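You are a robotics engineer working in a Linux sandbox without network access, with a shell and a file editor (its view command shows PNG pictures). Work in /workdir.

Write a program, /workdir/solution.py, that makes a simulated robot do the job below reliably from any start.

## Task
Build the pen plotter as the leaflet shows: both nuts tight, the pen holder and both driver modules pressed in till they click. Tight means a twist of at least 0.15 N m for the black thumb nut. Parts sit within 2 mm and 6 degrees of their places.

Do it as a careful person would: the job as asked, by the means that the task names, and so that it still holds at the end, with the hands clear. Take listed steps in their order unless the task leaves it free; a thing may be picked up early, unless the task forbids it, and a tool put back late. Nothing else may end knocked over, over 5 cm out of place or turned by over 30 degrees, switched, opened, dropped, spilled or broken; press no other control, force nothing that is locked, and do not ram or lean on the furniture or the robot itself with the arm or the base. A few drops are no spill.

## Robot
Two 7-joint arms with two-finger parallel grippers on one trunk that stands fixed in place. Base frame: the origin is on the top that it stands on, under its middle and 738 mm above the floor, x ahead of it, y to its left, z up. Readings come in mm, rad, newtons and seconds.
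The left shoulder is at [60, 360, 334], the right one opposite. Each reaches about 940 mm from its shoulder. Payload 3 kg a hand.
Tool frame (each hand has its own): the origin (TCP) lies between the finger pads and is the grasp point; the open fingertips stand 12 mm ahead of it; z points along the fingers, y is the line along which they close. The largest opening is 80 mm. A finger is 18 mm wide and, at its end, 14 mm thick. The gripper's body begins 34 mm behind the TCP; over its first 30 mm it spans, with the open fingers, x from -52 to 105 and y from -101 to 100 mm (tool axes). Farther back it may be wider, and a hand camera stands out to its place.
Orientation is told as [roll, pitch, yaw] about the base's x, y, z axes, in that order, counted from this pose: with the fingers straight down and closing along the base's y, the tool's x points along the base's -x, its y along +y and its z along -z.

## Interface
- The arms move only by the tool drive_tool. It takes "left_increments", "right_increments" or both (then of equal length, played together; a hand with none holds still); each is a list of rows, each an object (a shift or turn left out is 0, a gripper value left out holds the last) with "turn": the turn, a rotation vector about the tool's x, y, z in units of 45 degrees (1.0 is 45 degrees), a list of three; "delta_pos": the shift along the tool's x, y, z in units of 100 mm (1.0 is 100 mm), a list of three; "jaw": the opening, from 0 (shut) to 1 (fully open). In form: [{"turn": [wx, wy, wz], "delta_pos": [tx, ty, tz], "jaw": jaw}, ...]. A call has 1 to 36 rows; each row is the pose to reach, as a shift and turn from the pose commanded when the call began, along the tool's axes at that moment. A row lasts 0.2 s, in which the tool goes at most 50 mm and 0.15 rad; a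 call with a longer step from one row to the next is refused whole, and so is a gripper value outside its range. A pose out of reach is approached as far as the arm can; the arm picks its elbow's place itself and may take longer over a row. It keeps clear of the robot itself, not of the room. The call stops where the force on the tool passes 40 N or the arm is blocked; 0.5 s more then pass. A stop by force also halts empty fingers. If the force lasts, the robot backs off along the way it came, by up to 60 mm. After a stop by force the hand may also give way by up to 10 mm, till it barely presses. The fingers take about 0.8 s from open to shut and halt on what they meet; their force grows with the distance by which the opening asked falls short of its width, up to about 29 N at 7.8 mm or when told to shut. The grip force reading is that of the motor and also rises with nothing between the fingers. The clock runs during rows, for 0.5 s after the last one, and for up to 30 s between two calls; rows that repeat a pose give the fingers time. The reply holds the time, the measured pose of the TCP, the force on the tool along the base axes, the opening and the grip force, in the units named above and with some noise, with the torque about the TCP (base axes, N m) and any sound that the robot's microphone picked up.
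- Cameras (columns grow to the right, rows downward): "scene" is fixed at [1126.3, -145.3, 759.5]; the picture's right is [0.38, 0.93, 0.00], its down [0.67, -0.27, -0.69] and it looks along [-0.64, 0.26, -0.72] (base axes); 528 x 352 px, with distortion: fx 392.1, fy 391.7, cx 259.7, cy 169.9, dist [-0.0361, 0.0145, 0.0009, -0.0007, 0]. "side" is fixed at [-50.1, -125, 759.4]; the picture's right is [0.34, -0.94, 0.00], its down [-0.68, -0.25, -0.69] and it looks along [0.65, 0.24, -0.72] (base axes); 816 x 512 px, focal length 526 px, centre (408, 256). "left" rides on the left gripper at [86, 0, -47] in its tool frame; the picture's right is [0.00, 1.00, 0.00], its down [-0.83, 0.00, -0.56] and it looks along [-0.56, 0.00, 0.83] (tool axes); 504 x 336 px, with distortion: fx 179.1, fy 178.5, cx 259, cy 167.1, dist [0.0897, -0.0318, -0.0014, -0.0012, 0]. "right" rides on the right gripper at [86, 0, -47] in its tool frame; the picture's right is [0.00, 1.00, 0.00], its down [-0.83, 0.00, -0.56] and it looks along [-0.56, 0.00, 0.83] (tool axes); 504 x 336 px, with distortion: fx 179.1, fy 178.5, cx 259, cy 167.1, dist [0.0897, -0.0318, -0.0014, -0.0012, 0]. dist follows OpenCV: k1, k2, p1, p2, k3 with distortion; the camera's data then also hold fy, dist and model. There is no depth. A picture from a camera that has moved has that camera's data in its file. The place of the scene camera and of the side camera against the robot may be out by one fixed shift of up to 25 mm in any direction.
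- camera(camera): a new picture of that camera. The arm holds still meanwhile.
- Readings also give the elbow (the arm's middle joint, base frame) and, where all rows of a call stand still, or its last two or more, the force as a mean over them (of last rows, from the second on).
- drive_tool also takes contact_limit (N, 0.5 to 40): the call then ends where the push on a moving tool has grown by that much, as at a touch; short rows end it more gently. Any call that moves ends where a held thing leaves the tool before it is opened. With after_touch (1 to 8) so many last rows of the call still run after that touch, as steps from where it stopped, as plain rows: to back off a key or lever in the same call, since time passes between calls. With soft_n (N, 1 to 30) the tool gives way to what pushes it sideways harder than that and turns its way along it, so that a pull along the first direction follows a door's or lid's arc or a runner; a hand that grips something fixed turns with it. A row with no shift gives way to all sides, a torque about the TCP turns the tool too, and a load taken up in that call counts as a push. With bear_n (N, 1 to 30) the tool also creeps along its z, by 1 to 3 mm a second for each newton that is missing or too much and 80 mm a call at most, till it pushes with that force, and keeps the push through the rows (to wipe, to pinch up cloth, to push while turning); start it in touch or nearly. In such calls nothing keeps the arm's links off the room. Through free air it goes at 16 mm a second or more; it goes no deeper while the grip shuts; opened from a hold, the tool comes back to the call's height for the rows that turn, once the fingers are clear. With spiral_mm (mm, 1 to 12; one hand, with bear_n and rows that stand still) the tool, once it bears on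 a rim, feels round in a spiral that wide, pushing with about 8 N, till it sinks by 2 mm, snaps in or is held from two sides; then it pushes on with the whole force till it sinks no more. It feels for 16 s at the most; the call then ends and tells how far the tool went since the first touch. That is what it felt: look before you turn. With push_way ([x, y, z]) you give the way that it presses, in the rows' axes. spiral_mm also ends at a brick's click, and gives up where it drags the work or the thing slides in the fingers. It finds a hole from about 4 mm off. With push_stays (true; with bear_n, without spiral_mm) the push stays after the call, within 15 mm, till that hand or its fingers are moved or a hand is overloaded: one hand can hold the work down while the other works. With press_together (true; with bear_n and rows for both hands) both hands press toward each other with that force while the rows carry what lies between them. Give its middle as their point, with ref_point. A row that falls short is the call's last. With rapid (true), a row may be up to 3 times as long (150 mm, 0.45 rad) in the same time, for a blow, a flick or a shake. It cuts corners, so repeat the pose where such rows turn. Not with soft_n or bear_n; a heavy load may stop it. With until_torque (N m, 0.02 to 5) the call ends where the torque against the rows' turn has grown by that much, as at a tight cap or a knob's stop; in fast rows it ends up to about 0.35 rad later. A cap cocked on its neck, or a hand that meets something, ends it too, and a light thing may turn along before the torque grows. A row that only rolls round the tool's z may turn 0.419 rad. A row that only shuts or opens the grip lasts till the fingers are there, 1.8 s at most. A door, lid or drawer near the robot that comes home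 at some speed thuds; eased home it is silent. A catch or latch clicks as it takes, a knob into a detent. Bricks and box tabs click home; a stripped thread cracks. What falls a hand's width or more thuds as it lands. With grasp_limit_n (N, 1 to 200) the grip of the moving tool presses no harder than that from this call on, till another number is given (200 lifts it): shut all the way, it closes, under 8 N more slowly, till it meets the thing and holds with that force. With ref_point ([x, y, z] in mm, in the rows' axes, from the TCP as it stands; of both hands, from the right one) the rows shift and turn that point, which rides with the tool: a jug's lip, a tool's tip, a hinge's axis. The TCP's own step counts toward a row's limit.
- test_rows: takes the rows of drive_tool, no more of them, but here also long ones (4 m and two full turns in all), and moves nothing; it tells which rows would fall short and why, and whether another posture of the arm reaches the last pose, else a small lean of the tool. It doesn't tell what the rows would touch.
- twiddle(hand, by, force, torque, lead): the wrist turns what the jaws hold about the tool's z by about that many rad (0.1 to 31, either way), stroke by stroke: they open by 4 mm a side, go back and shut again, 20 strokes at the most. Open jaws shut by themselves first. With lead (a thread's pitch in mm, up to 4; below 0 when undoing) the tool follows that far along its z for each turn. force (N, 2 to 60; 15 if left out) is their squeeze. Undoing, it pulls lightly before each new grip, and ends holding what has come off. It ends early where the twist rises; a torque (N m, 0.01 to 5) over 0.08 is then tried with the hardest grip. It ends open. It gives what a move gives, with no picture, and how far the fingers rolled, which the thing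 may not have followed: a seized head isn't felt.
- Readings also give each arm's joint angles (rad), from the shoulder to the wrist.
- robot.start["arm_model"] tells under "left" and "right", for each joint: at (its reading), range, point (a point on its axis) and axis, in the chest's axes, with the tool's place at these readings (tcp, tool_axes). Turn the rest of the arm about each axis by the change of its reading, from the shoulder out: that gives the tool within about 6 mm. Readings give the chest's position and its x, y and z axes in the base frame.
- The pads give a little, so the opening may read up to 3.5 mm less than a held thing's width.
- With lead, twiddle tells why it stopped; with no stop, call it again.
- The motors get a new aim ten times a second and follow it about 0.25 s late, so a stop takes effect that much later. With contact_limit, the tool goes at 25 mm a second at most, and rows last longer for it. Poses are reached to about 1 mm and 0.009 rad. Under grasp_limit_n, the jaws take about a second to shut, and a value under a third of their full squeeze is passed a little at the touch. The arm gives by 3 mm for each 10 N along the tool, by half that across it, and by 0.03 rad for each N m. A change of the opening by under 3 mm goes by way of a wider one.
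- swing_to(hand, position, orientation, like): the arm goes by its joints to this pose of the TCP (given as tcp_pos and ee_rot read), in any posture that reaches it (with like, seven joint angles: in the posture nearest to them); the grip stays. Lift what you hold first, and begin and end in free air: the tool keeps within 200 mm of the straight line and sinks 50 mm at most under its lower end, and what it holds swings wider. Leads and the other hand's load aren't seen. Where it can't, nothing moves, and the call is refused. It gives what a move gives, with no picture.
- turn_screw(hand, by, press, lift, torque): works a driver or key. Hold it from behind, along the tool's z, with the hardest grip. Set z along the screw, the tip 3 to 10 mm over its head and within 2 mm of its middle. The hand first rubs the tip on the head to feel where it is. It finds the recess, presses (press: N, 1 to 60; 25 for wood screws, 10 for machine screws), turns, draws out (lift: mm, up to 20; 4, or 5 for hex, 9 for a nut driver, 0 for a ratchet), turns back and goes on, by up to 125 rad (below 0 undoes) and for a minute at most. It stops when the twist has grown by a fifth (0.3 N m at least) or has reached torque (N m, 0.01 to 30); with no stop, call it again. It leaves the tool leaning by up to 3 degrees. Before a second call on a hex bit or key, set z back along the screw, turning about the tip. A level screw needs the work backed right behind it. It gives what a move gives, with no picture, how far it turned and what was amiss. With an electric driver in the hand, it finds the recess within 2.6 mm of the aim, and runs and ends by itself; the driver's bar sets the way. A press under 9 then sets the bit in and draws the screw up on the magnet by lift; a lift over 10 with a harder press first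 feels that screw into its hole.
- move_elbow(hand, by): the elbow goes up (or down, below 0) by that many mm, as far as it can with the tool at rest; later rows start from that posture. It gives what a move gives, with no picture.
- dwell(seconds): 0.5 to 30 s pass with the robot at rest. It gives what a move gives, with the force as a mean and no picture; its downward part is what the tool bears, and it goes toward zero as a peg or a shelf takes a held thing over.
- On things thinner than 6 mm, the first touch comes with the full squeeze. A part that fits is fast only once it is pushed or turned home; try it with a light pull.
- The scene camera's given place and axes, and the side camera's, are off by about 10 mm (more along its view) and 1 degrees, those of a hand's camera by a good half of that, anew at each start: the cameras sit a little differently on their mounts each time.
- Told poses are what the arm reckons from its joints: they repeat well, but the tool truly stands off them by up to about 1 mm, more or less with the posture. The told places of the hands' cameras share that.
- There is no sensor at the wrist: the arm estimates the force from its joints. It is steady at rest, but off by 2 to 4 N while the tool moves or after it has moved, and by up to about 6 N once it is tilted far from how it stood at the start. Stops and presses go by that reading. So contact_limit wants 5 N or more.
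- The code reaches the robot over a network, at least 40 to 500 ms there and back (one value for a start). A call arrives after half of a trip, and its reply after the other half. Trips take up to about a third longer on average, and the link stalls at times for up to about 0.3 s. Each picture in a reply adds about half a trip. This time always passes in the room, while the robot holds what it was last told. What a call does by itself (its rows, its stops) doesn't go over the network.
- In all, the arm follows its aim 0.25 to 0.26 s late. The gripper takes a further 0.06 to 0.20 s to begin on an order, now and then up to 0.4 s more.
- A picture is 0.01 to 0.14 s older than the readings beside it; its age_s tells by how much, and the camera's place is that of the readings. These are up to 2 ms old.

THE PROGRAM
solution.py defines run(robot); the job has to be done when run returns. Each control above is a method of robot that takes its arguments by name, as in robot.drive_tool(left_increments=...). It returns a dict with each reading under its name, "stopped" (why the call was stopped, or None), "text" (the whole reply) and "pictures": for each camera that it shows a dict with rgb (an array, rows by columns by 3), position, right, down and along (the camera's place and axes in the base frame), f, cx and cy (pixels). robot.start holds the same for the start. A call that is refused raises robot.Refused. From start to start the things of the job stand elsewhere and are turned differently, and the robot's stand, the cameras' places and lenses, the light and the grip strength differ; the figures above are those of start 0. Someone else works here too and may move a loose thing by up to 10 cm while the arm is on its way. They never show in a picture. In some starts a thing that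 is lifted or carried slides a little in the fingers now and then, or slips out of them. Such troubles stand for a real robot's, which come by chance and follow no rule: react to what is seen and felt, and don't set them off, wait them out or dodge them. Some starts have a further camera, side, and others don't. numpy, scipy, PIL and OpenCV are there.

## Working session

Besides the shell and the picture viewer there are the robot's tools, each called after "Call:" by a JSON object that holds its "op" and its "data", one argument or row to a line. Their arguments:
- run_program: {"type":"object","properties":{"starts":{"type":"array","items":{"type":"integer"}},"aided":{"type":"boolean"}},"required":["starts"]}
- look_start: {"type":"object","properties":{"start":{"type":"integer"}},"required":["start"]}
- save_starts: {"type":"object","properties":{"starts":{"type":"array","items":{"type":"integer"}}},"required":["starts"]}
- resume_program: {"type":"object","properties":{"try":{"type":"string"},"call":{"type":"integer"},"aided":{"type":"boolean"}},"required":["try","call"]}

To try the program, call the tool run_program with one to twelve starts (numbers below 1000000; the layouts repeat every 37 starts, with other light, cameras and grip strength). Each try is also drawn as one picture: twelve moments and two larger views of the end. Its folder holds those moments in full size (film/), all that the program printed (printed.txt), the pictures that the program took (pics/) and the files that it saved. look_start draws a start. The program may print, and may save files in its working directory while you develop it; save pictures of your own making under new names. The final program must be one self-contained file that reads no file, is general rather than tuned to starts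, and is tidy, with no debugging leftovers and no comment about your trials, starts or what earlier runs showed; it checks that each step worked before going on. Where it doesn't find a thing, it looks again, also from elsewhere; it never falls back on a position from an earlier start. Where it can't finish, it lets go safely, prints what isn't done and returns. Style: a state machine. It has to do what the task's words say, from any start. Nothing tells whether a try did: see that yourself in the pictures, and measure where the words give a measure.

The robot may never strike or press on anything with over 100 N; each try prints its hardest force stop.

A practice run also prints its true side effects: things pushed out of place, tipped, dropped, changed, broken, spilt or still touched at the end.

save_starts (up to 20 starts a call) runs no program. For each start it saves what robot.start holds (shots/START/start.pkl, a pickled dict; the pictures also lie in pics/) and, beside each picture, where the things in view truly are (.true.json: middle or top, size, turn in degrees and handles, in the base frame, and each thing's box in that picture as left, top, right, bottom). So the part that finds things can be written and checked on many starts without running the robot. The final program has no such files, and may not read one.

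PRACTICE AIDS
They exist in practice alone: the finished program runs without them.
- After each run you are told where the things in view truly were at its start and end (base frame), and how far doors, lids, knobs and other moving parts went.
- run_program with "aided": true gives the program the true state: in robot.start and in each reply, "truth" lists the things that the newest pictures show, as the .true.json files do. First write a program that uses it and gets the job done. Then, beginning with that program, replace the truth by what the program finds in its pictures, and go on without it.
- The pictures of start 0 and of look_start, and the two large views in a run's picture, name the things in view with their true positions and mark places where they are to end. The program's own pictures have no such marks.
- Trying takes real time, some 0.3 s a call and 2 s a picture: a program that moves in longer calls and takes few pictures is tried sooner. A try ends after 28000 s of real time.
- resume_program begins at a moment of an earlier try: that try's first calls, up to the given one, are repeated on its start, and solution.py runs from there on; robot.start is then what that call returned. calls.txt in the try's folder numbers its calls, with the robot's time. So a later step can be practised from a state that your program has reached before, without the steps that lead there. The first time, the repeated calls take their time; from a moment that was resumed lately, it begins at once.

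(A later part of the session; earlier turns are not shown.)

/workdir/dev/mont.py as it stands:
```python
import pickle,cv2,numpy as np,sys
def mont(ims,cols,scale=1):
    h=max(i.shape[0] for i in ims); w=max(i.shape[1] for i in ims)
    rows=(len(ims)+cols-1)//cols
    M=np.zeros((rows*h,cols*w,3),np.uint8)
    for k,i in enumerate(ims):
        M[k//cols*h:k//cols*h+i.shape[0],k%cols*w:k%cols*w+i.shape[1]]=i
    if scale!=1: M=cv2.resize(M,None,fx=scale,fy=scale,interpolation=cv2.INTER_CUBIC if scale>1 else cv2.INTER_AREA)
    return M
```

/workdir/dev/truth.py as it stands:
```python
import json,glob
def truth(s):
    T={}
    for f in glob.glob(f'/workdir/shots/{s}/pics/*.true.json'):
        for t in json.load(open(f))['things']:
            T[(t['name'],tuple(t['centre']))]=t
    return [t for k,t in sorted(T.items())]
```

```bash
cd /workdir; cat src/j_plan.py src/c_parts.py
```

```text
# ----------------------------------------------------------------------------
# Planning: which part is moved next, where to, and by which grip
# ----------------------------------------------------------------------------

AWKWARD = 35
DRAG_PITCHES = (0, 20, -20, 40, -40)


@dataclass
class Plan:
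    """A move of a part. At both ends a symmetric part counts as turned about its own axis."""
    part: Thing
    step: Step
    arm: Arm
    grip: Grip
    cost: float
    source_turn: float = 0
    target_turn: float = 0


class Mover:
    """Plans the moves of one part, as if the `absent` things weren't there. Grips that failed before cost more."""

    def __init__(self, bench, part, setbacks, *absent, cramped=False):
        self.bench, self.part, self.kind, self.cramped = bench, part, part.kind, cramped
        self.setbacks = [plan for plan in setbacks if plan.part is part]
        self.cloud = bench.cloud(part, *absent)
        self.pickups = {}

    @cached_property
    def free_grips(self):
        return free_grips(self.kind, self.part.T, self.cramped)

    @cached_property
    def room(self):
        relief = Relief(self.cloud, 0)
        return relief, relief.room(0), relief.room(40)

    def handicap(self, arm, grip):
        earlier = [apart(plan.grip.tool, grip.tool) for plan in self.setbacks
                   if plan.arm is arm and plan.grip.plumb == grip.plumb]
        return grip.cost + 25 * (arm.side == 'right') + sum(5 + 20 * (mm < 4 and angle < 5) for mm, angle in earlier)

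    def stance(self, arm, T, grip, turns):
        """The least cost of holding the part in the pose T by a grip, and the turn that gives it."""
        return min((stance_cost(arm, T @ pose(yaw=turn) @ grip.tool, grip, self.cloud), turn) for turn in turns)

    def pickup(self, arm, grip):
        key = arm.side, id(grip)
        if key not in self.pickups:
            self.pickups[key] = self.stance(arm, self.part.T, grip, self.kind.turns(self.part.T) if grip.plumb else [0])
        return self.pickups[key]

    def direct(self, step, arms, source=None):
        """The best plan straight to a step's seat from where the part lies, or from `source`; None if there is none."""
        seat, best = self.bench.seat(step), None
        if source is not None or self.kind.stands(self.part.T):
            grips = plumb_grips(self.kind)
        else:
            grips = [grip for grip in (self.free_grips if self.kind is PEN else [])
                     if lean_of(grip.tool @ DOWN) < 75 and grip.tool[2, 3] > step.stroke]
        for arm, grip in itertools.product(arms, grips):
            lean = lean_of(grip.tool @ DOWN)
            cost, bound = self.handicap(arm, grip) + 0.2 * max(0, lean - 45), best.cost if best else np.inf
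            if cost >= bound or step.fastening == 'screw' and lean > 1:
                continue
            pickup = (self.pickup(arm, grip) if source is None
                      else self.stance(arm, source, grip, self.kind.turns(source)))
            if cost + pickup[0] < bound:
                delivery = self.stance(arm, seat, grip, self.kind.turns(seat))
                if cost + pickup[0] + delivery[0] < bound:
                    best = Plan(self.part, step, arm, grip, cost + pickup[0] + delivery[0], pickup[1], delivery[1])
        return best

    def spots(self, T, count):
        """Costs and poses for the part on bare mat, as shifts of T, those with most room to topple in first."""
        relief, from_any, from_tall = self.room
        outline = np.vstack([apply(N, self.kind.cloud) for N in (T, self.kind.toppled(T))])[:, :2]
        centre = apply(T, self.kind.middle)[:2]
        places = grid_of((280, 760, -120, 330), 0, 20).reshape(-1, 3)[:, :2]
        room = from_any[relief.cells(places[:, None] + np.unique(np.round((outline - centre) / 8), axis=0) * 8)].min(1)
        from_tall = from_tall[relief.cells(places)]
        on_mat = -outside(self.bench.mat, places[:, None] + farthest_apart(outline, 8) - centre).max(1)
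        costs = (0.25 * (130 - from_tall).clip(0) + 0.5 * (45 - room).clip(0) + 0.2 * (50 - on_mat).clip(0) +
                 0.02 * norm(places - self.part.middle[:2], axis=1) + 0.2 * (norm(places - HUB, axis=1) - 200).clip(0))
        chosen = []
        for k in np.argsort(costs):
            if len(chosen) < count and min(room[k] - 6, on_mat[k]) > 12:
                chosen += [k] * all(norm(places[k] - places[j]) > 50 for j in chosen)
        return [(costs[k], shifted(T, (*(places[k] - centre), 0))) for k in chosen]

    def stopover(self, arms, yaw, suits):
        """A plan that takes a standing part to a spot on the mat that `suits`, or None."""
        for _, spot in self.spots(pose(z=MAT_TOP, yaw=yaw), 8):
            plan = self.direct(Step('stopover', self.kind, None, spot, 0), arms)
            if plan and suits(spot):
                return plan
        return None

    def landing(self, arm, grip, start, bound=np.inf):
        """The best plan, of a cost under `bound`, to lay the part on the mat from a grip at the tool pose `start`."""
        options = []
        for cost, T in itertools.islice(landings(self.kind, grip), 0, 6, 5):
            for heading in range(0, 360, 30) if cost < bound else ():
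                options += [(cost + 0.4 * more, spot) for more, spot in self.spots(pose(yaw=heading) @ T, 3)]
        best = None
        for cost, spot in sorted(options, key=lambda option: option[0]):
            tool = spot @ grip.tool
            cost += 0.02 * abs(arm.heading(tool) - arm.heading(start))
            cost += sum(5 * (apart(plan.step.seat, spot)[0] < 40) for plan in self.setbacks)
            cost += stance_cost(arm, tool, grip, self.cloud) if cost < bound else 0
            if cost < bound and reachable(arm, arm.line(raised(start, 100), raised(tool, 100), 30), self.cloud):
                best, bound = Plan(self.part, Step('landing', self.kind, None, spot, 0), arm, grip, cost), cost
        return best

    def righting(self, arms):
        """The best plan to take the part as it lies to the mat, as nearly upright as one move can; or None."""
        options = [(self.handicap(arm, grip), next(landings(self.kind, grip), [np.inf])[0], arm, grip)
                   for grip in self.free_grips for arm in arms]
        best, bound, tried = None, np.inf, 0
        for cost, least, arm, grip in sorted(options, key=lambda option: option[0] + option[1]):
            if cost + least + 10 >= bound or tried == (5 if best else 15):
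                break
            cost += self.pickup(arm, grip)[0]
            if cost + least + 10 < bound:
                tried += 1
                plan = self.landing(arm, grip, self.part.T @ grip.tool, bound - cost)
                if plan:
                    best, bound = plan, cost + plan.cost
        return best

    def slides(self):
        """The longest level shift that nothing bars the part from, in each direction; those to most room first."""
        part, relief = self.part, self.room[0]
        points, centre = apply(part.T, self.kind.shape.probes), apply(part.T, self.kind.balance)
        foot = points[:, 2].min()
        room = relief.room(foot + 4).clip(0, 45) + 0.5 * relief.room(foot + 40).clip(0, 110)
        near = [thing for thing in self.bench.known(part)
                if norm(thing.middle - centre) < 80 + thing.kind.size / 2 + self.kind.size]
        options = []
        for way in (pose(yaw=angle + yaw_of(self.bench.base.T))[:3, 0] for angle in np.arange(0, 360, 22.5)):
            rolls_off = self.kind.symmetry == ROUND and outside(self.bench.mat, (centre + 250 * way)[:2]) > 0
            gains = []
            for slide in np.outer(range(5, 71, 5), way):
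                gaps = (thing.kind.room.distances(apply(inv(thing.T), points + slide + Z)).min() for thing in near)
                if outside(self.bench.mat, (centre + slide)[:2]) > -20 or min(gaps, default=0) < -1:
                    break
                gains.append((room[relief.cells(centre + slide)] - 0.1 * norm(slide) - 15 * rolls_off, slide))
            options += sorted(gains[1:], key=lambda gain: gain[0])[-1:]
        return [slide for _, slide in sorted(options, key=lambda option: -option[0])]

    def presses(self):
        """Poses of the shut hand that set its fingertips on the part, the most upright first."""
        points, centre = apply(self.part.T, self.kind.cloud), apply(self.part.T, self.kind.balance)
        ends = farthest_apart(points * (1, 1, 0), 2) - centre
        spots = centre + np.vstack([0 * Z, 0.4 * ends, 0.7 * ends][:3 if self.kind.size > 40 else 1])
        for pitch, spot, heading in itertools.product(DRAG_PITCHES, spots, range(0, 360, 15)):
            top = points[norm((points - spot)[:, :2], axis=1) < 10, 2].max(initial=0)
            tool = hand_pose(*spot[:2], top, heading + yaw_of(self.bench.base.T), pitch)
            yield tool @ pose(x=9.5 * np.sign(pitch), z=-12)

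    def drag(self, arms):
        """A plan to drag the part under the fingertips toward more room, or None."""
        earlier = [plan.step.seat for plan in self.setbacks if plan.step.name == 'drag']
        slides = [slide for slide in self.slides()
                  if all(apart(T, shifted(self.part.T, slide))[0] > 15 for T in earlier)]
        starts = []
        for tool, arm in itertools.product(self.presses(), arms):
            grip = Grip(inv(self.part.T) @ tool, 0, play=0)
            if stance_cost(arm, tool, grip, self.cloud) < np.inf:
                starts.append((arm, tool, grip))
        for share, slide, (arm, tool, grip) in itertools.product((1, 0.5), slides, starts):
            stroke = [shifted(tool, share * slide * k / 5) for k in range(5, 0, -1)]
            if all(hand_clearance(T, hand_shape(0), self.cloud) > 2 for T in stroke):
                if stance_cost(arm, stroke[0], grip, self.cloud) < np.inf:
                    step = Step('drag', self.kind, None, shifted(self.part.T, share * slide), 0)
                    return Plan(self.part, step, arm, grip, 0)
        return None


def next_move(bench, left, right, step, setbacks):
    """The plan for a step's part: to its seat if that is handy, else to the mat, else a neighbour's out of the way."""
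    arms, pen = [left, right], bench.of_kind(PEN)[0]
    loose = [thing for thing in bench.known(*bench.plotter()) if thing.kind.pinches]
    strays = [thing for thing in loose if BASE.shape.distances(
        apply(inv(bench.base.T), apply(thing.T, thing.kind.cloud)) * (1, 1, 0)).min() < 3]
    parts = [thing for thing in loose if thing.kind is step.kind]
    if step.kind is MODULE and pen.T is not None:
        parts.sort(key=lambda part: norm(part.middle - pen.middle))
    parts = ([part for part in parts if bench.has_entered(step, part.T)] or
             [part for part in parts if part in strays or not part.kind.stands(part.T)] or parts)
    for stray in strays:
        plan = None if stray in parts else retrieval(bench, stray, arms, setbacks)
        if plan:
            return plan
    movers = [Mover(bench, part, setbacks) for part in parts]
    direct = [plan for plan in (mover.direct(step, [left]) for mover in movers) if plan]
    if step.kind is not MODULE:
        direct.sort(key=lambda plan: plan.cost)
    if direct and (direct[0].cost < AWKWARD or step.kind is PEN or bench.has_entered(step, direct[0].part.T)):
        return direct[0]
    for mover in movers:
        plan = detour(mover, step, arms, direct[0].cost - 12 if direct else np.inf)
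        if plan:
            return plan
    for part in parts:
        plan = clearing(bench, part, loose, step, arms, setbacks)
        if plan:
            return plan
    return direct[0] if direct else next(filter(None, (retrieval(bench, p, arms, setbacks) for p in parts)), None)


def retrieval(bench, part, arms, setbacks):
    """A plan that gets a part out of a bad place: by a firm grip, by any grip at all, or by dragging."""
    mover = Mover(bench, part, setbacks)
    return mover.righting(arms) or Mover(bench, part, setbacks, cramped=True).righting(arms) or mover.drag(arms)


def detour(mover, step, arms, bound):
    """A plan that brings a part to a place on the mat from which it goes to its seat at a cost under `bound`."""
    def suits(spot):
        onward = norm((spot - part.T)[:3, 3]) > 15 and mover.direct(step, arms[:1], spot)
        return onward and onward.cost < bound

    part = mover.part
    if not part.kind.stands(part.T):
        return mover.righting(arms)
    return mover.stopover(arms, yaw_of(mover.bench.seat(step)), suits) if part.kind.rest is ON_MAT else None


def clearing(bench, part, loose, step, arms, setbacks):
    """A plan that takes a loose neighbour out of the way of the fingers."""
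    near = [thing for thing in loose if thing is not part and thing.kind.rest is ON_MAT
            and norm(thing.middle - part.middle) < 120 + thing.kind.size / 2]
    near.sort(key=lambda thing: norm(thing.middle - part.middle))
    for absent in [[thing] for thing in near] + list(itertools.combinations(near, 2)):
        mover = Mover(bench, part, setbacks, *absent)
        if part.kind.stands(part.T):
            plan = mover.direct(step, arms[:1])
            helps = plan and plan.cost < AWKWARD
        else:
            helps = any(mover.pickup(arms[0], grip)[0] < np.inf for grip in mover.free_grips)
        for thing in absent if helps else ():
            mover = Mover(bench, thing, setbacks)
            plan = (mover.stopover(arms, yaw_of(thing.T), lambda spot: norm(spot[:3, 3] - part.middle) > 130)
                    if thing.kind.stands(thing.T) else mover.righting(arms))
            if plan:
                return plan
    return None


# ----------------------------------------------------------------------------
# The kit. Each part's frame has x to the right, y to the back and z up from its foot,
# as the part sits in the plotter; the base's origin lies on its top face.
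# ----------------------------------------------------------------------------

# Each colour as ranges of warmth, greenness and brightness: logarithms, counted from the mat's.
TONES = {
    'mat': ((-0.04, 0.025), (-0.02, 0.02), (-0.6, 0.3)),
    'steel': ((0.05, 0.14), (-0.04, 0.02), (-0.55, 0.5)),
    'grey': ((0.05, 0.3), (-0.01, 0.04), (-0.9, 0.5)),
    'slate': ((-0.1, 0.2), (-0.04, 0.1), (-3, -0.45)),
    'black': ((-0.4, 1.8), (-0.3, 0.5), (-3, -0.85)),
    'plug': ((-0.1, 0.3), (-0.08, 0.1), (-3, -0.35)),
    'white': ((0, 0.18), (-0.04, 0.03), (0.27, 0.9)),
    'paper': ((0.11, 0.24), (-0.02, 0.04), (-0.7, 0.5)),
    'cream': ((0.23, 0.5), (0.045, 0.12), (-0.3, 0.5)),
    'teal': ((-0.7, -0.15), (0.06, 0.35), (-1.4, 0.2)),
    'red': ((0.3, 1.4), (-0.5, -0.09), (-1.3, 0.3)),
    'yellow': ((0.85, 2.3), (0.22, 0.8), (-1.4, 0.4)),
    'purple': ((-0.5, 0.25), (-0.8, -0.2), (-1.6, 0.2)),
    'blue': ((-1.5, -0.35), (-0.25, 0.02), (-1.4, 0.1)),
    'orange': ((0.45, 1.3), (-0.04, 0.11), (-0.6, 0.4)),
    'brass': ((0.2, 1.2), (0, 0.22), (-1.0, 0.2)),
    'wood': ((0.42, 0.9), (0.01, 0.12), (-1.1, 0.3)),
    'table': ((0.25, 1.1), (0, 0.16), (-1.1, 0.5)),
}
TONE_SOFTNESS = (0.025, 0.025, 0.15)
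COLOURS = list(TONES)
MAT_TOP = 2.0
STUDS = ((-88, 30), (88, 30))


def base_shape():
    shape = Shape().block('steel', 0, 0, -12, -1, 212, 170).label('cream', -71, -70.9, -1, 60.4, 11.2)
    for x, y in ((-18, 57), (-18, -57), (44, -66.4), (88, -66.4)):
        shape.bar('steel', (x, y, 0), 2, 6, 5.2)
    for x, y in STUDS:
        shape.bar('steel', (x, y, 0), 2, 82, 5.8)
    return shape


def sled_shape():
    shape = Shape().block('slate', 0, 0, 0, 7.7, 56, 130).hole(-18, 57, 7.7, 6.6).hole(-18, -57, 7.7, 6.6)
    shape.hole(-18, 57, 0, 6.6).hole(-18, -57, 0, 6.6)
    shape.pocket('slate', 14, 48, 7.7, 13.7, 25, 25, 3).block('grey', -6, -18, 7.7, 21.6, 30, 40, False)
    shape.bar('grey', (-23, -48, 9.3), 1, 96, 3, None).bar('grey', (3, -48, 9.3), 1, 84, 3, None)
    return shape.bar('grey', (-6, -6, 21.6), 2, 5, 5).bar('grey', (-6, -30, 21.6), 2, 5, 5)


def motor_shape():
    shape = Shape().block('grey', 0, 0, 0.4, 17.3, 16.9, 16.9).label('orange', 0, 2, 17.3, 10.1, 8.2)
    return shape.bar('brass', (0, -59, 10), 1, 50, 2.9)


def bed_shape():
    shape = Shape().block('white', 0, 0, 0, 8.9, 58, 58)
    return shape.label('red', 0, 26, 8.9, 22, 4).label('red', 0, -26, 8.9, 22, 4)


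def controller_shape():
    shape = Shape().block('plug', 0, 0, 0, 8.8, 58, 42).coat('red', 0, 0, 8.8, 59, 43, 1.6)
    shape.hole(-22, -14, 8.8, 6).hole(22, -14, 8.8, 6).hole(-22, -14, 0, 6).hole(22, -14, 0, 6)
    return shape.pocket('black', -14, 6, 8.8, 15.7, 19.2, 12.2, 2.3).pocket('black', 14, 6, 8.8, 15.7, 19.2, 12.2, 2.3)


def module_shape():
    shape = Shape().block('plug', 0, 0, 0, 7.3, 14, 7).block('purple', 0, 0, 7.3, 11.2, 20, 15)
    for k in range(-2, 3):
        shape.block('purple', 3.17 * k, 0, 11.2, 21, 1.4, 13, False)
    return shape


def spacer_shape():
    return Shape().drum('grey', 0, 63.8, 19.8).hole(0, 0, 63.8, 6.4).hole(0, 0, 0, 6.4)


def gantry_shape():
    shape = Shape().block('teal', 0, 0, 0, 9.8, 202, 36).hole(-88, 0, 9.8, 6.7).hole(88, 0, 9.8, 6.7)
    shape.hole(-88, 0, 0, 6.7).hole(88, 0, 0, 6.7)
    shape.pocket('slate', 46, 5, 9.8, 15.8, 25, 25, 3).pocket('slate', -6, -6, 9.8, 19.8, 20, 14, 2.9)
    return shape.bar('grey', (-69, 14, 11.5), 0, 97, 3, None)


def nut_shape():
    shape = Shape().drum('slate', 5.3, 14.5, 24.2).hole(0, 0, 14.5, 6.2)
    return shape.bar('slate', (0, 0, 0), 2, 5.3, 13, None).circle(0, 0, 0, 12.6).hole(0, 0, 0, 6.6)


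def holder_shape():
    shape = Shape().block('yellow', 0, 0, 10, 24, 22, 60).block('yellow', 0, 23, 0, 10, 14, 8)
    return shape.hole(0, -19, 24, 10.5).hole(0, -19, 10, 10.5)


def pen_shape():
    shape = Shape().bar('blue', (0, 0, 10), 2, 53, 9.5).bar('blue', (0, 0, 0), 2, 10, 2, 0.37)
    return shape.bar('blue', (0, 0, 63), 2, 29, 14.6).circle(0, 0, 63, 14.6).bar('blue', (0, 0, 92), 2, 3, 9, None)


def rack_shape():
    return Shape().block('wood', 0, 0, 0, 16, 100, 160).block('wood', 28, 29, 16, 40, 26, 26)


def leaflet_shape(margin=0):
    return Shape().block('paper', 0, 148.5, -3, 0, 420 + 2 * margin, 297, False)


def hand_shape(gap):
    """The gripper in its tool frame; the first four boxes are the fingers."""
    shape = Shape()
    for side in (-1, 1):
        shape.solid('black', 0, side * (gap / 2 + 7), -6, 12, 19, 14)
        shape.solid('grey', 0, side * (gap / 2 + 13), -34, -6, 23, 26)
    shape.solid('grey', 0, 0, -60, -34, 44, 204).solid('grey', 0, 0, -126, -60, 54, 208)
    shape.solid('grey', 0, 0, -126, -55, 66, 90).solid('grey', 0, 22, -170, -115, 88, 132)
    shape.solid('black', -40.5, 0, -84, -43, 25, 38)
    return shape.solid('black', 87.5, 0, -84, -46, 37, 26).solid('black', 52.5, 0, -98, -62, 55, 12)


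@dataclass
class Pinch:
    """Where the fingers may take a part: closing along its x or y, their tips one of `floors` above its foot."""
    across: str
    width: float
    floors: tuple
    height: float
    shifts: tuple = (0,)
    cost: float = 0
    centre: tuple = (0, 0)


class Kind:
    """A sort of part. `rest` is how it lies as supplied, and it looks the same after a turn by `symmetry`.
    One whose place is hard to measure is given more `room` than its shape takes."""

    def __init__(self, name, shape, rest, symmetry, pinches=(), room=None):
        self.name, self.shape, self.rest, self.symmetry, self.pinches = name, shape, rest, symmetry, pinches
        self.room = room or shape
        self.size = np.ptp(shape.cloud(50), axis=0).max()
        self.cloud = self.room.cloud(np.clip(self.size / 40, 3, 8))
        self.middle = (self.cloud.min(0) + self.cloud.max(0)) / 2
        self.balance = shape.centre_of_mass()
        self.hull = ConvexHull(self.cloud)
        self.corners = self.cloud[self.hull.vertices]
        turns = [pose(roll=180)] if symmetry == ROUND else [pose(roll=180), pose(pitch=180), pose(yaw=180)]
        turns += [pose(pitch=90), pose(pitch=-90)] * (name in ('motor', 'module')) + [pose(yaw=90)] * (name == 'bed')
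        pivot = self.balance if name in ('sled', 'gantry', 'controller') else self.middle
        self.flips = [pose(*pivot) @ turn @ pose(*-pivot) for turn in turns]

    def settle(self, downs):
        """For directions of gravity in the part's frame, those that hold once it has toppled to rest."""
        normals = self.hull.equations[:, :3]
        heights = -normals @ self.balance - self.hull.equations[:, 3]
        for _ in range(6):
            downs = normals[(downs @ (normals.T / heights)).argmax(1)]
        return downs

    def toppled(self, T):
        """The pose to which it tips from T on a level surface."""
        down = T[:3, :3] @ self.settle(-T[2:3, :3])[0]
        corners = apply(T, self.corners)
        pivot = corners[corners[:, 2].argmin()]
        T = frame(Rotation.align_vectors([-Z], [down])[0].as_matrix(), pivot) @ pose(*-pivot) @ T
        return raised(T, pivot[2] - apply(T, self.corners)[:, 2].min())

    def stands(self, T):
        """Whether it stands on its foot in the pose T."""
        return max(T[2, 2], -T[2, :3] @ self.settle(-Z[None])[0]) > np.cos(np.radians(2.5))

    def turns(self, T):
        """The turns about its own axis that leave it looking as it does in the pose T."""
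        return np.arange(0, 360, self.symmetry) if self.symmetry else np.arange(0, 360, 15) - yaw_of(T)


ROUND = 0
ON_MAT = pose(z=MAT_TOP)
BASE = Kind('base', base_shape(), pose(z=18), 360)
RACK = Kind('rack', rack_shape(), ON_MAT, 360)
LEAFLET = Kind('leaflet', leaflet_shape(), pose(z=4, roll=62.5), 360, room=leaflet_shape(50))
SLED = Kind('sled', sled_shape(), ON_MAT, 360, [
    Pinch('x', 56, (1.5, 3.5), 5, (-8, -16, 0, -24)), Pinch('y', 40, (12, 15), 17, cost=3, centre=(-6, -18))])
MOTOR = Kind('motor', motor_shape(), ON_MAT, 360, [
    Pinch('x', 18, (7.5, 10.5), 12, (-1,)), Pinch('y', 18, (12.7,), 15, cost=6)])
BED = Kind('bed', bed_shape(), ON_MAT, 180, [
    Pinch('x', 58, (1.5, 4), 5, (0, -8, 8)), Pinch('y', 58, (1.5, 4), 5, (0, -8, 8))])
CONTROLLER = Kind('controller', controller_shape(), ON_MAT, 360, [
    Pinch('y', 42, (1.5, 4), 5, (0, -6, -12, -16)), Pinch('x', 58, (1.5, 4), 5, (0, -6, 6))])
MODULE = Kind('module', module_shape(), pose(z=11), 180, [Pinch('x', 14, (13.5,), 17), Pinch('y', 13, (13.2,), 17)])
SPACER = Kind('spacer', spacer_shape(), ON_MAT, ROUND, [Pinch('y', 20, (46,), 55)])
GANTRY = Kind('gantry', gantry_shape(), ON_MAT, 360, [Pinch('y', 36, (1.5, 4.5), 6, (2, -8, 12))])
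NUT = Kind('nut', nut_shape(), ON_MAT, ROUND, [Pinch('y', 24, (3,), 10)])
HOLDER = Kind('holder', holder_shape(), pose(z=8), 360, [
    Pinch('x', 22, (12, 16), 19, (14, 0, 20)), Pinch('y', 60, (12, 15, 17.5), 19, (0, -4))])
PEN = Kind('pen', pen_shape(), pose(z=8), ROUND, [Pinch('y', 15, (70,), 80)])
RACK_DEPTH = {MODULE: 8, HOLDER: 11, PEN: 36}


@dataclass
class Step:
    """A step of the leaflet: a part goes `stroke` mm down onto its `seat` in the frame of an earlier step's part."""
    name: str
    kind: Kind
    parent: str
    seat: np.ndarray
    stroke: float
    fastening: str = None


STEPS = [
    Step('sled', SLED, 'base', pose(), 6),
    Step('sled motor', MOTOR, 'sled', pose(14, 48, 8), 6),
    Step('paper bed', BED, 'sled', pose(-6, -18, 22), 6),
    Step('controller', CONTROLLER, 'base', pose(66, -52.4), 6),
    Step('right module', MODULE, 'controller', pose(14, 6, 9), 7, 'click'),
    Step('left module', MODULE, 'controller', pose(-14, 6, 9), 7, 'click'),
    Step('left spacer', SPACER, 'base', pose(*STUDS[0]), 82),
    Step('right spacer', SPACER, 'base', pose(*STUDS[1]), 82),
    Step('gantry', GANTRY, 'base', pose(0, 30, 64), 18),
    Step('left nut', NUT, 'base', pose(*STUDS[0], 74), 8, 'screw'),
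    Step('right nut', NUT, 'base', pose(*STUDS[1], 74), 8, 'screw'),
    Step('gantry motor', MOTOR, 'gantry', pose(46, 5, 10, -90), 6),
    Step('pen holder', HOLDER, 'gantry', pose(-6, -29, 10), 10, 'click'),
    Step('pen', PEN, 'pen holder', pose(0, -19, -39), 63),
]
```

```bash
cd /workdir; ls -t dev | head -40; ls runs | tail -12; grep -h "clicked" runs/02[0-7]*/*/printed.txt runs/02[0-7]*/printed.txt 2>/dev/null | awk '{print $1,$2,$3,$4,$5,$6,$7,$8}' | sort | uniq -c | sort -k3 | head -50
```

```text
pv.py
hooks.py
lint.py
hv.py
far.py
pc.py
pb.py
pa.py
mp.py
fs.py
sl.py
pn.py
mc2.py
mc.py
off.py
lf.py
hr.sh
hr.py
cl.py
ev.sh
t1.py
rt.py
h5.py
h4.py
sv.py
z.py
pl.py
h3.py
h2.py
h1.py
state.py
ik.py
cases.py
droptest.py
sliptest2.py
sliptest.py
sm.py
p3.py
p2.py
j1.py
025_start16
026_start10
026_start42
026_start45
026_start9
027_start45
028_start56
028_start57
028_start58
028_start59
028_start60
028_start61
```

```bash
cd /workdir; cat src/g_bench.py
```

```text
# ----------------------------------------------------------------------------
# The bench: what lies where, kept up to date from the hands' pictures
# ----------------------------------------------------------------------------

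LARGE = 100
SURE = 0.6
ASTRAY = 0.45
GONE = 0.3
SHADE = (0.01, 0.01, 0.6)
LEEWAYS = {'leaning': spread(3, 8), 'resting': spread((4, 4, 0.3), (0.5, 0.5, 10)), 'hinted': spread(2, (1, 1, 5))}
ODDS = {'leaning': 0, 'resting': 0.2, 'hinted': 0.3}
LANDMARKS = (BED, GANTRY, CONTROLLER, SLED, BASE)
SUPPLY = LANDMARKS + (HOLDER, MODULE, MODULE, RACK, PEN, NUT, NUT, SPACER, SPACER, MOTOR, MOTOR, LEAFLET)


class Thing:
    """A thing on the bench. A lost one has left its pose T and may have one of the hints; if upset, any way up."""

    def __init__(self, kind):
        self.kind, self.T, self.step, self.fastened = kind, None, None, False
        self.lost, self.upset, self.hints, self.searches = True, False, [], 0

    @property
    def middle(self):
        return apply(self.T, self.kind.middle)


def around(point, reach):
    return point[0] - reach, point[0] + reach, point[1] - reach, point[1] + reach


def level_unknown(kind, T, shift, turn, height=0.0):
    """A chain of poses for a thing that may be shifted and turned on a level surface, and its unknown."""
    round_one = kind.symmetry == ROUND and abs(T[2, 2]) > 0.9
    unknown = Unknown(pose(*T[:3, 3]), spread((shift, shift, height), (0, 0, 0 if round_one else turn)))
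    return [unknown, frame(T[:3, :3])], unknown


def colour_share(sight):
    """How much of the shape the view shows, and how much of that has the right colour."""
    view, M = sight.view, sight.to_camera()
    eye = inv(M)[:3, 3]
    rays = sight.shape.probes - eye
    colours, depth = sight.shape.paint(eye, rays)
    points, colours = eye + rays[colours >= 0] * depth[colours >= 0, None], colours[colours >= 0]
    uv, shown = view.pixels(apply(M, points))
    shown &= ~sight.hidden(eye, points)
    tones = view.sample(view.tones, uv[None])[0]
    right = sum((colours == c) & (resemblance(tones, COLOURS[c], SHADE) > 0) for c in np.unique(colours))
    return shown.mean(), (right * shown).sum() / max(shown.sum(), 1)


def merit(sights):
    """How well a fitted shape suits the pictures, from 0 to 1, and how much of it the best picture shows."""
    shown, right = np.array([colour_share(sight) for sight in sights] + [(1e-6, 0)]).T
    return agreement(sights) * min(1, 0.3 + (shown @ right) / shown.sum()), shown.max()


class Bench:
    def __init__(self, robot):
        self.robot = robot
        self.things = [Thing(kind) for kind in SUPPLY]
        self.base = self.of_kind(BASE)[0]
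        self.hue = self.mat = None

    def of_kind(self, kind):
        return [thing for thing in self.things if thing.kind is kind]

    def known(self, *but):
        return [thing for thing in self.things if not thing.lost and thing not in but]

    def plotter(self):
        return [self.base] + [thing for thing in self.things if thing.step]

    def mounted(self, name):
        return self.base if name == 'base' else next((t for t in self.things if t.step and t.step.name == name), None)

    def seat(self, step):
        """The pose that a step's part is to have, by where its parent is or else ought to be."""
        if step.parent and not self.mounted(step.parent):
            return self.seat(next(earlier for earlier in STEPS if earlier.name == step.parent)) @ step.seat
        return self.mounted(step.parent).T @ step.seat if step.parent else step.seat

    def off_seat(self, step, T):
        """How far a part in the pose T is from a step's seat: sideways, upward, and in degrees."""
        N, period = inv(self.seat(step)) @ T, step.kind.symmetry
        turn = abs((yaw_of(N) + period / 2) % period - period / 2) if period else 0
        return norm(N[:2, 3]), N[2, 3], max(lean_of(N), turn)

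    def is_seated(self, step, T):
        aside, high, angle = self.off_seat(step, T)
        return aside < 2.5 and -5 < high < (1.3 if step.fastening else 3) and angle < 6

    def has_entered(self, step, T):
        aside, high, angle = self.off_seat(step, T)
        return aside < 3 and -5 < high < step.stroke - 1 and angle < 6

    def is_captive(self, thing):
        """Whether it is a mounted part that can't come off by itself: clicked into a socket, or held by a nut."""
        bolted = thing.kind in (NUT, GANTRY, SPACER) and any(nut.step for nut in self.of_kind(NUT))
        return bool(thing.step) and (bolted or thing.kind is MODULE)

    def lose(self, thing, *hints):
        """Notes that a thing is not where it was."""
        thing.upset |= bool(hints or thing.step)
        thing.lost, thing.step, thing.searches, thing.hints = True, None, 0, list(hints or [thing.T])

    def cloud(self, *but):
        things = [thing for thing in self.things if thing.T is not None and thing not in but]
        return np.vstack([np.zeros((0, 3))] + [apply(thing.T, thing.kind.cloud) for thing in things])

    def view(self, arm):
        return self.as_view(self.robot.camera(camera=arm.side)['pictures'][arm.side], arm)

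    def as_view(self, picture, arm):
        view = View(picture)
        tool = view.told @ inv(CAMERA)
        view.slack = Unknown(np.eye(4), spread((0.3, 0.3, 0.6), 0.06))
        view.hand = [pose(*tool[:3, 3]), view.slack, frame(tool[:3, :3])]
        view.links = view.hand + [CAMERA, arm.mount]
        view.blockers = [(hand_shape(arm.gap), view.hand)]
        if self.hue is not None:
            take_tones(view, self.hue)
        return view

    def sights(self, views, thing, links):
        """The thing, placed by `links`, in those views that show some of it."""
        points = apply(chained(links)[0], thing.kind.shape.probes)
        sights = []
        for view in views:
            if view.project(points)[1].mean() > 0.1:
                eye = view.camera[:3, 3]
                way = (points.mean(0) - eye) / norm(points.mean(0) - eye)
                others = [(other.kind.shape, [other.T]) for other in self.known(thing) if other.kind is not LEAFLET and
                          norm(np.cross(other.middle - eye, way)) < 0.7 * (other.kind.size + thing.kind.size)]
                sights.append(Sight(view, thing.kind.shape, links, others))
        return sights

    def try_at(self, views, thing, T, reaches, shift=6, turn=4, height=0.0):
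        """Fits the thing near a pose. Gives the merit, how much of it is seen, and the fitted pose."""
        links, unknown = level_unknown(thing.kind, T, shift, turn, height)
        sights = self.sights(views, thing, links)
        fit(sights, [unknown], reaches)
        return (*merit(sights), chained(links)[0])

    def check(self, view, part):
        """Measures a part anew, and notes whether it or a loose neighbour is gone."""
        near = [thing for thing in self.known(*self.plotter()[1:]) if thing.kind is not LEAFLET
                and norm((thing.middle - part.middle)[:2]) < 200 + thing.kind.size / 2]
        self.adjust([view], near, (4, 2.5, 1.5), 2)
        self.notice([view], [thing for thing in near if thing is not part])
        quality, shown, T = self.try_at([view], part, part.T, (3, 1.5), 3, 3)
        for x, y in ((0, 0), (4, 0), (-4, 0), (0, 4), (0, -4)) if quality < SURE + 0.1 else ():
            other = self.try_at([view], part, shifted(part.T, (x, y, 0)), (6, 3, 1.5), 3, 6)
            if other[0] > max(SURE, quality + 0.1):
                quality, shown, T = other
        log('  check', part.kind.name, '%.2f %.2f' % (quality, shown), T[:3, 3], '%.1f' % yaw_of(T))
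        if quality > SURE - 0.1:
            part.T = T
        elif shown > 0.15:
            self.lose(part)

    def notice(self, views, things, least=GONE):
        """Notes which of the things the views show to be gone."""
        for thing in things:
            quality, shown, _ = self.try_at(views, thing, thing.T, (3, 1.5), 3, 3)
            if shown > 0.6 and quality < least and not thing.lost and not self.is_captive(thing):
                log('  gone', thing.kind.name, '%.2f %.2f' % (quality, shown), thing.middle)
                self.lose(thing)

    def review(self, views):
        """Measures the plotter, notes which of its parts are out of place, and gives the share of edges that agree."""
        if self.base.lost:
            return 0
        quality = self.measure_plotter(views)
        if quality < SURE + 0.1 and self.try_at(views, self.base, self.base.T, (2,))[1] > 0.25:
            quality = self.find_plotter(views, around(self.base.middle, 150), max(SURE, quality) + 0.05) or quality
        if quality > SURE - 0.1:
            self.notice(views, self.plotter()[1:], ASTRAY)
        return quality

    def confirm(self, views, part):
        """Notes it if the views show that a mounted part does not sit in its place."""
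        quality, shown, T = self.try_at(views, part, self.seat(part.step), (5, 3, 2, 1.5), 1, 3, 3)
        log('  seated', part.step.name, '%.2f %.2f' % (quality, shown), np.array(self.off_seat(part.step, T)))
        amiss = quality < GONE or not part.fastened and not self.is_seated(part.step, T)
        if amiss and shown > 0.3 and not self.is_captive(part):
            self.lose(part, self.seat(part.step), raised(self.seat(part.step), 4))

    def find(self, views, things, area=BENCH):
        """Searches the views for these things, and sets the pose of each one that it is sure of."""
        layers = {cell: Layers(views, area, cell) for cell in (2.0, 4.0)}
        proposals = {}
        for thing in things:
            kind = thing.kind
            if kind not in proposals:
                limit = 40 if kind is LEAFLET else kind.symmetry / 2
                yaws = np.arange(-limit, limit + 1e-3, 15 if kind.size < 30 else 6)
                proposals[kind] = candidates(layers[4.0 if kind.size > LARGE else 2.0], kind.shape, kind.rest, yaws, 30)
            best = 0
            for score, T in [(score, T) for score, T in proposals[kind] if not self.taken(thing, T)][:8]:
                if score > max(0.15, best):
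                    quality, shown, T = self.try_at(views, thing, T, (8, 5, 3, 2, 1.5))
                    log('     cand', kind.name, '%.2f %.2f %.2f' % (score, quality, shown), T[:3, 3], '%.0f' % yaw_of(T))
                    enough = shown > min(0.25, 40 / kind.size)
                    if quality > SURE and enough and score * quality > best and not self.taken(thing, T):
                        best, found = score * quality, T
            if best:
                self.put(thing, found)

    def find_plotter(self, views, area, least):
        """Searches the views for the base with all that is on it. Gives the share of edges that agree, if found."""
        was, lost, tried = self.base.T, self.base.lost, [(0, self.base.T)]
        for _, T in candidates(Layers(views, area, 4.0), BASE.shape, BASE.rest, np.arange(-180, 180, 6), 4):
            self.put(self.base, T)
            tried.append((self.measure_plotter(views, (10, 7, 5, 3, 2, 1.5), 8), self.base.T))
        quality, T = max(tried, key=lambda t: t[0])
        self.put(self.base, T if quality > least else was)
        self.base.lost = lost and quality <= least
        return quality if quality > least else None

    def hunt(self, views, part, area, ruled_out=(), guesses=()):
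        """The likeliest pose of a part that may lie any way up, and its merit."""
        hunt = Hunt(views, part.kind, self.known(part), self.mat, area, ruled_out)
        bred = [*hunt.breed(), *guesses]
        turned = [T @ flip for T in bred[:2] for flip in part.kind.flips]
        starts = [(T, 'leaning') for T in bred + turned]
        starts += [(hunt.settled(T), 'resting') for T in bred + turned + hunt.upright(bred[0])]
        starts += [(T, 'hinted') for T in part.hints if not hunt.is_ruled_out(apply(T, [part.kind.middle]))[0]]
        tried = []
        for T, how in starts:
            if T is not bred[0] and hunt.score(T, how == 'hinted') < 0.4 * hunt.score(bred[0]):
                continue
            middle = pose(*apply(T, part.kind.middle))
            unknown = Unknown(middle, LEEWAYS[how])
            links = [unknown, inv(middle) @ T]
            sights = self.sights(views, part, links)
            fit(sights, [unknown], (6, 4, 2.5, 1.5))
            T = chained(links)[0]
            edges = sum(2 * sight.agreeing() - len(sight.points) for sight in sights)
            tried.append((hunt.score(T, how == 'hinted'), edges, merit(sights)[0], ODDS[how], T))
        scales = np.max([t[:2] for t in tried] + [(0.2, 40)], 0) * (1, 2)
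        tried.sort(key=lambda t: (t[:2] / scales).sum() + t[2] + t[3], reverse=True)
        log('\n'.join('     hunt %s %.2f %d %.2f %.1f %s %s' % (part.kind.name, *t[:4], apply(t[4], part.kind.middle), t[4][2, :3]) for t in tried[:3]))
        _, _, quality, _, T = tried[0]
        return (T @ part.kind.flips[0] if part.kind is SPACER and T[2, 2] < 0 else T), quality

    def put(self, thing, T):
        """Sets a thing's pose; what is mounted on the base goes along with it."""
        for rider in self.plotter()[1:] if thing is self.base else ():
            rider.T = T @ inv(thing.T) @ rider.T
        thing.T, thing.lost = T, False

    def taken(self, thing, T):
        """Whether another thing already fills the room that this one would take."""
        if thing.kind in (RACK, BASE, LEAFLET):
            return False
        middle = apply(T, thing.kind.middle)
        for other in self.known(thing):
            N = inv(other.T)
            depth = other.kind.shape.depths(apply(N, middle + 200 * Z), -N[None, :3, 2]).min()
            if other.kind is not LEAFLET and depth < 200 - 40 * (other.kind is RACK and thing.kind is PEN) + 1:
                return True
        return False

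    def adjust(self, views, things, reaches, shift, *more):
        """Fits the things' poses, and further unknowns, to all views at once."""
        chains = [level_unknown(thing.kind, thing.T, shift, shift / 2) for thing in things]
        sights = [s for thing, (links, _) in zip(things, chains) for s in self.sights(views, thing, links)]
        quality = fit(sights, [*more] + [u for _, u in chains] + [view.slack for view in views], reaches)
        if more:
            for thing, (links, _) in zip(things, chains):
                self.put(thing, chained(links)[0])
        return quality

    def take_stock(self, views, arm):
        """Finds the mat, the camera's true place on the hand, and then all things."""
        self.hue = mat_hue(views)
        for view in views:
            take_tones(view, self.hue)
        layers = Layers(views, BENCH, 4.0)
        for thing in self.things[:len(LANDMARKS)]:
            yaws = np.arange(-thing.kind.symmetry / 2, thing.kind.symmetry / 2, 6)
            for _, T in candidates(layers, thing.kind.shape, thing.kind.rest, yaws, 1):
                self.put(thing, T)
        self.adjust(views, self.known(), (12, 9, 7, 5, 3, 2, 1.5), 8, arm.mount)
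        for thing in self.things:
            thing.T, thing.lost = None, True
        self.find(views, self.things)
        labels, _ = ndimage.label(ndimage.binary_opening(layers.map('mat', MAT_TOP) > 0.5, iterations=2))
        sizes = np.bincount(labels.ravel())
        cells = grid_of(BENCH, MAT_TOP, 4.0)[(labels > 0) & (sizes[labels] > 0.1 * sizes[1:].max(initial=0)), :2]
        if len(cells) < 100:
            raise Trouble('the mat is not to be seen')
        self.mat = ConvexHull(cells)
        return self.adjust(views, self.known(), (3, 2, 1.5), 2, arm.mount)

    def measure_plotter(self, views, reaches=(5, 3, 2, 1.5), shift=3):
        """Fits the base and all that is mounted on it to the views, and gives the share of edges that agree."""
        whole = Unknown(pose(*self.base.T[:3, 3]), spread((shift, shift, 0), (0, 0, shift / 3)))
        things, chains, unknowns, sights = self.plotter(), [], [whole] + [view.slack for view in views], []
        for thing in things:
            own = Unknown(np.eye(4), spread((0.3, 0.3, 0), (0, 0, 0 if thing.kind.symmetry == ROUND else 0.25)))
            chains.append([whole, inv(whole.T) @ (self.seat(thing.step) if thing.step else thing.T), own])
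            unknowns += [own] * (thing is not self.base)
            sights += self.sights(views, thing, chains[-1])
        quality = fit(sights, unknowns, reaches)
        slack = np.mean([view.slack.T[:3, 3] for view in views], 0) * (1, 1, 0)
        log('  plotter %.2f' % quality, to_twist(inv(whole.prior) @ whole.T)[[0, 1, 5]] * [1, 1, 57], 'slack', views[-1].slack.T[:3, 3])
        keep_picture(views[-1], sights)
        if quality > SURE:
            for thing, links in zip(things, chains):
                thing.T = shifted(chained(links)[0], -slack)
        return quality
```

```bash
cd /workdir; grep -h "clicked" runs/*/printed.txt | sed 's/^ *//' | cut -c1-110 | sort | uniq -c | sort -k3 | head -50; echo; grep -h "^plan.*holder" runs/*/printed.txt | cut -c1-200 | head -30; echo; cat dev/pl.py | head -60; ls shots | wc -l
```

```text
from off import *
for s in map(int,sys.argv[1:]):
    t0=time.time(); J=true_job(s); B=J.bench
    line=''; slowest=0
    for step in STEPS:
        for n in range(4):
            t1=time.time(); p=next_move(B,J.left,J.right,step,[]); slowest=max(slowest,time.time()-t1)
            if p is None: line+=' [%s NO]'%step.name; part=next(t for t in B.of_kind(step.kind) if not t.step); break
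            part,st=p.part,p.step; g=p.grip.tool
            if p.cost>16 or st is not step: line+=' %s%s%s %.0f:w%.0f h%.0f/%.0f'%('' if st is step else st.name[:4]+'-','R-'*(p.arm.side=='right'),part.kind.name[:3],p.cost,p.grip.width,heading_of(g),np.degrees(np.arcsin(g[2,0])))
            if st is step: break
            part.T=st.seat
        part.T=B.seat(step); part.step=step
    print(s,'%.0fs/%.0f'%(time.time()-t0,slowest),line,flush=True)
37
```

```bash
cd /workdir; ls runs/026_start10 runs/025_start16; grep -rh "clicked" runs/02*/ --include=*.txt | sed 's/^ *//' | cut -c1-120 | head -40; cat dev/off.py; cat dev/lg.sh; cat build.sh
```

```text
runs/025_start16:
calls.txt
ck
film
film.png
fit026.jpg
fit029.jpg
fit031.jpg
fit036.jpg
fit045.jpg
fit049.jpg
fit051.jpg
fit056.jpg
fit064.jpg
fit068.jpg
fit070.jpg
fit075.jpg
fit083.jpg
fit086.jpg
fit088.jpg
fit093.jpg
fit101.jpg
fit105.jpg
fit107.jpg
fit116.jpg
fit125.jpg
fit128.jpg
fit130.jpg
fit138.jpg
fit146.jpg
fit149.jpg
fit151.jpg
fit157.jpg
fit165.jpg
fit168.jpg
fit170.jpg
fit176.jpg
fit184.jpg
fit195.jpg
fit201.jpg
fit222.jpg
fit228.jpg
fit237.jpg
fit252.jpg
fit258.jpg
fit267.jpg
fit271.jpg
fit273.jpg
fit279.jpg
fit288.jpg
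fit291.jpg
fit293.jpg
fit300.jpg
fit309.jpg
fit327.jpg
fit330.jpg
fit332.jpg
fit339.jpg
fit345.jpg
fit351.jpg
fit359.jpg
fit365.jpg
fit371.jpg
fit377.jpg
fit386.jpg
fit392.jpg
fit398.jpg
fit405.jpg
fit414.jpg
fit420.jpg
fit439.jpg
fit448.jpg
fit459.jpg
fit467.jpg
fit477.jpg
fit481.jpg
fit483.jpg
fit489.jpg
fit499.jpg
fit511.jpg
fit518.jpg
fit528.jpg
fit543.jpg
fit549.jpg
fit557.jpg
fit561.jpg
fit563.jpg
fit570.jpg
fit578.jpg
fit581.jpg
fit583.jpg
fit590.jpg
fit596.jpg
log.txt
pics
printed.txt
solution.py
tape.pkl

runs/026_start10:
calls.txt
ck
film
film.png
fit026.jpg
fit029.jpg
fit031.jpg
fit036.jpg
fit047.jpg
fit057.jpg
fit060.jpg
fit062.jpg
fit067.jpg
fit075.jpg
fit078.jpg
fit080.jpg
fit086.jpg
fit094.jpg
fit097.jpg
fit099.jpg
fit105.jpg
fit113.jpg
fit116.jpg
fit118.jpg
fit126.jpg
fit134.jpg
fit137.jpg
fit139.jpg
fit147.jpg
fit155.jpg
fit158.jpg
fit160.jpg
fit166.jpg
fit174.jpg
fit177.jpg
fit179.jpg
fit185.jpg
fit193.jpg
fit196.jpg
fit198.jpg
fit204.jpg
fit212.jpg
fit228.jpg
fit231.jpg
fit233.jpg
fit238.jpg
fit241.jpg
fit244.jpg
fit247.jpg
fit250.jpg
fit259.jpg
fit269.jpg
fit276.jpg
fit284.jpg
fit287.jpg
fit289.jpg
fit294.jpg
fit297.jpg
fit300.jpg
fit303.jpg
fit306.jpg
fit315.jpg
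fit320.jpg
fit322.jpg
fit329.jpg
fit340.jpg
fit343.jpg
fit345.jpg
fit352.jpg
fit360.jpg
fit363.jpg
fit365.jpg
fit372.jpg
fit378.jpg
log.txt
pics
printed.txt
solution.py
tape.pkl
clicked -0.6 snap
clicked 0.0 snap
clicked -0.6 snap
clicked -5.8 snap
clicked -1.4 snap
clicked -0.8 snap
clicked -0.2 snap
clicked -0.7 snap
clicked -0.4 snap
clicked -0.2 snap
clicked -5.8 snap
clicked -0.5 snap
clicked -0.6 snap
clicked -0.8 snap
clicked -0.6 snap
clicked -1.4 snap
clicked 0.1 snap
clicked -0.8 snap
clicked -0.3 snap
clicked -0.6 snap
clicked -0.6 snap
clicked -0.9 snap
clicked -0.4 snap
clicked -0.9 snap
clicked -0.1 snap
clicked -1.2 snap
clicked -0.7 snap
clicked -0.6 snap
clicked -0.4 snap
clicked -0.2 snap
clicked -0.1 snap
clicked -0.9 snap
clicked -0.3 snap
clicked -0.7 snap
clicked -0.4 snap
clicked -0.2 snap
clicked -0.3 snap
clicked -0.5 snap
clicked -0.5 snap
clicked -0.0 snap
import sys,pickle,glob,os,json,time; sys.path.insert(0,'/workdir/dev')
SRC=''.join(open(f).read() for f in sorted(glob.glob('/workdir/src/*.py')))
exec(compile(SRC,'SRC','exec'))
from mont import mont
from truth import truth
np.set_printoptions(precision=2,suppress=True,linewidth=170)
def picture(f):
    p=json.load(open(f[:-4]+'.json')); p['rgb']=cv2.imread(f)[:,:,::-1]; return p
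def mkview(f,mount,gap=80,slack=(0.4,0.06)):
    v=View(picture(f)); v.name=f
    v.tool=v.told@inv(CAMERA); v.slack=Unknown(np.eye(4),spread(*slack))
    v.links=[v.tool,v.slack,CAMERA,mount]; v.blockers=[(hand_shape(gap),[v.tool,v.slack])]
    return v
def draw(v,sights,sc=3,box=None):
    im=cv2.resize((255*(v.rgb/255)**0.7).astype(np.uint8)[:,:,::-1],None,fx=sc,fy=sc,interpolation=cv2.INTER_CUBIC)
    for s in sights:
        if s.view is not v or not len(s.points): continue
        uv=v.pixels(apply(s.to_camera(),s.points))[0]; m=s.misfit()
        for (x,y),mm,st in zip(uv,m,s.strength):
            col=(0,255,0) if abs(mm)<0.8 and st>LEAST_EDGE else (0,0,255)
            cv2.circle(im,(int(((x+.5)*sc-.5)*16),int(((y+.5)*sc-.5)*16)),12,col,-1,cv2.LINE_AA,4)
    if box is not None: im=im[max(0,box[1])*sc:box[3]*sc,max(0,box[0])*sc:box[2]*sc]
    return np.ascontiguousarray(im[::-1,::-1])
def ortho(v,T,x0,x1,y0,y1,z,res):
    xs,ys=np.meshgrid(np.arange(x0,x1,res),np.arange(y1,y0,-res))
    uv,ins=v.project(apply(T,np.stack([xs,ys,0*xs+z],-1)))
    im=(255*(np.clip(v.sample(v.rgb,uv),0,255)/255)**0.7).astype(np.uint8)[:,:,::-1]*ins[...,None].astype(np.uint8)
    return np.ascontiguousarray(im)
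def grid(im,x0,x1,y0,y1,res,step=10):
    for x in range(int(np.ceil(x0/step)*step),int(x1),step):
        u=int(round((x-x0)/res)); cv2.line(im,(u,0),(u,6),(0,255,255)); cv2.putText(im,str(x),(u-8,18),0,0.35,(0,255,255))
        for y in range(int(np.ceil(y0/step)*step),int(y1),step): cv2.circle(im,(u,int(round((y1-y)/res))),1,(0,255,255),-1)
    for y in range(int(np.ceil(y0/step)*step),int(y1),step):
        w=int(round((y1-y)/res)); cv2.putText(im,str(y),(2,w+3),0,0.35,(0,255,255))
    return im
NAMES={'plotter base':'base','bed sled':'sled','paper bed':'bed','plotter gantry':'gantry','sled motor':'motor','spacer tube':'spacer','controller board':'controller','plotter pen':'pen','black thumb nut':'nut','driver module':'module','pen holder':'holder','pen plotter leaflet':'leaflet'}
def true_poses(things):
    out=[]
    for t in things:
        k=NAMES.get(t['name'])
        if k is None: continue
        T=pose(t['centre'][0],t['centre'][1],t['foot_top_z'][0],t['yaw'])
        if k=='base': T=raised(T,16)
        if k=='nut' and T[2,3]<2: T[2,3]=2
        if k=='motor': T=T@pose(0,24.5)
        if k=='leaflet': T=T@pose(0,-96,1,roll=63)
        out.append((k,T))
        if k=='holder': out.append(('rack',raised(T@pose(24,-31),-6)))
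    return out
VERBOSE=[False]
def log(*a):
    if VERBOSE[0]: print(*a)
def attitude(T):
    return '%s h%.0f p%.0f r%.0f' % (T[:3, 3].round(), heading_of(T), np.degrees(np.arctan2(T[2, 0], -T[2, 2])), np.degrees(np.arcsin(T[2, 1])))
from types import SimpleNamespace as NS
def true_job(s):
    robot=NS(start=pickle.load(open(f'/workdir/shots/{s}/start.pkl','rb')))
    J=Job(robot); B=J.bench; B.mat=ConvexHull(np.array([[170,-90],[885,-90],[885,400],[170,400]],float))
    for k,T in true_poses(truth(s)):
        t=next(t for t in B.things if t.kind.name==k and t.T is None); B.put(t,T)
    return J
TRIED=[]
def keep_tried(hunt,how,t):
    T=t[3]; P=apply(T,hunt.kind.cloud); prop=min([th.kind.shape.distances(apply(inv(th.T),P)).min() for th in hunt.known if th.kind is not LEAFLET]+[99])
    TRIED.append(dict(how=how,score=t[0]-0.1*(how!='leaning'),edges=t[1],q=t[2],T=T,prop=prop,low=P[:,2].min()))
def keep_picture(*a): pass
#!/bin/bash
# lg.sh RUN [from-call] [to-call] : compact log
f=$(ls -d /workdir/runs/$1* | head -1)/log.txt
awk -v a=${2:-0} -v b=${3:-99999} '{ if ($1 ~ /^#[0-9]+/) n=substr($1,2)+0; if (n>=a && n<=b) print }' $f | grep -v "camera left\|camera right" | sed -e 's/ hardest press of base[^N]*N//; s/ stops so far: [0-9]*//; s/stopped in row \([0-9]*\) ([a-z]* hand): the force on the tool changed.*/TOUCH \1/; s/  */ /g; s/\[ /[/g; s/ \]/]/g; s/contact_limit/cl/; s/push_way=\[[^]]*\]//'
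#!/bin/bash
# usage: build.sh [checkpoint]  -> development build
cd /workdir; cat src/*.py dev/hooks.py > solution.py; echo "RESUME = '$1'" >> solution.py; python3 -m py_compile solution.py
```

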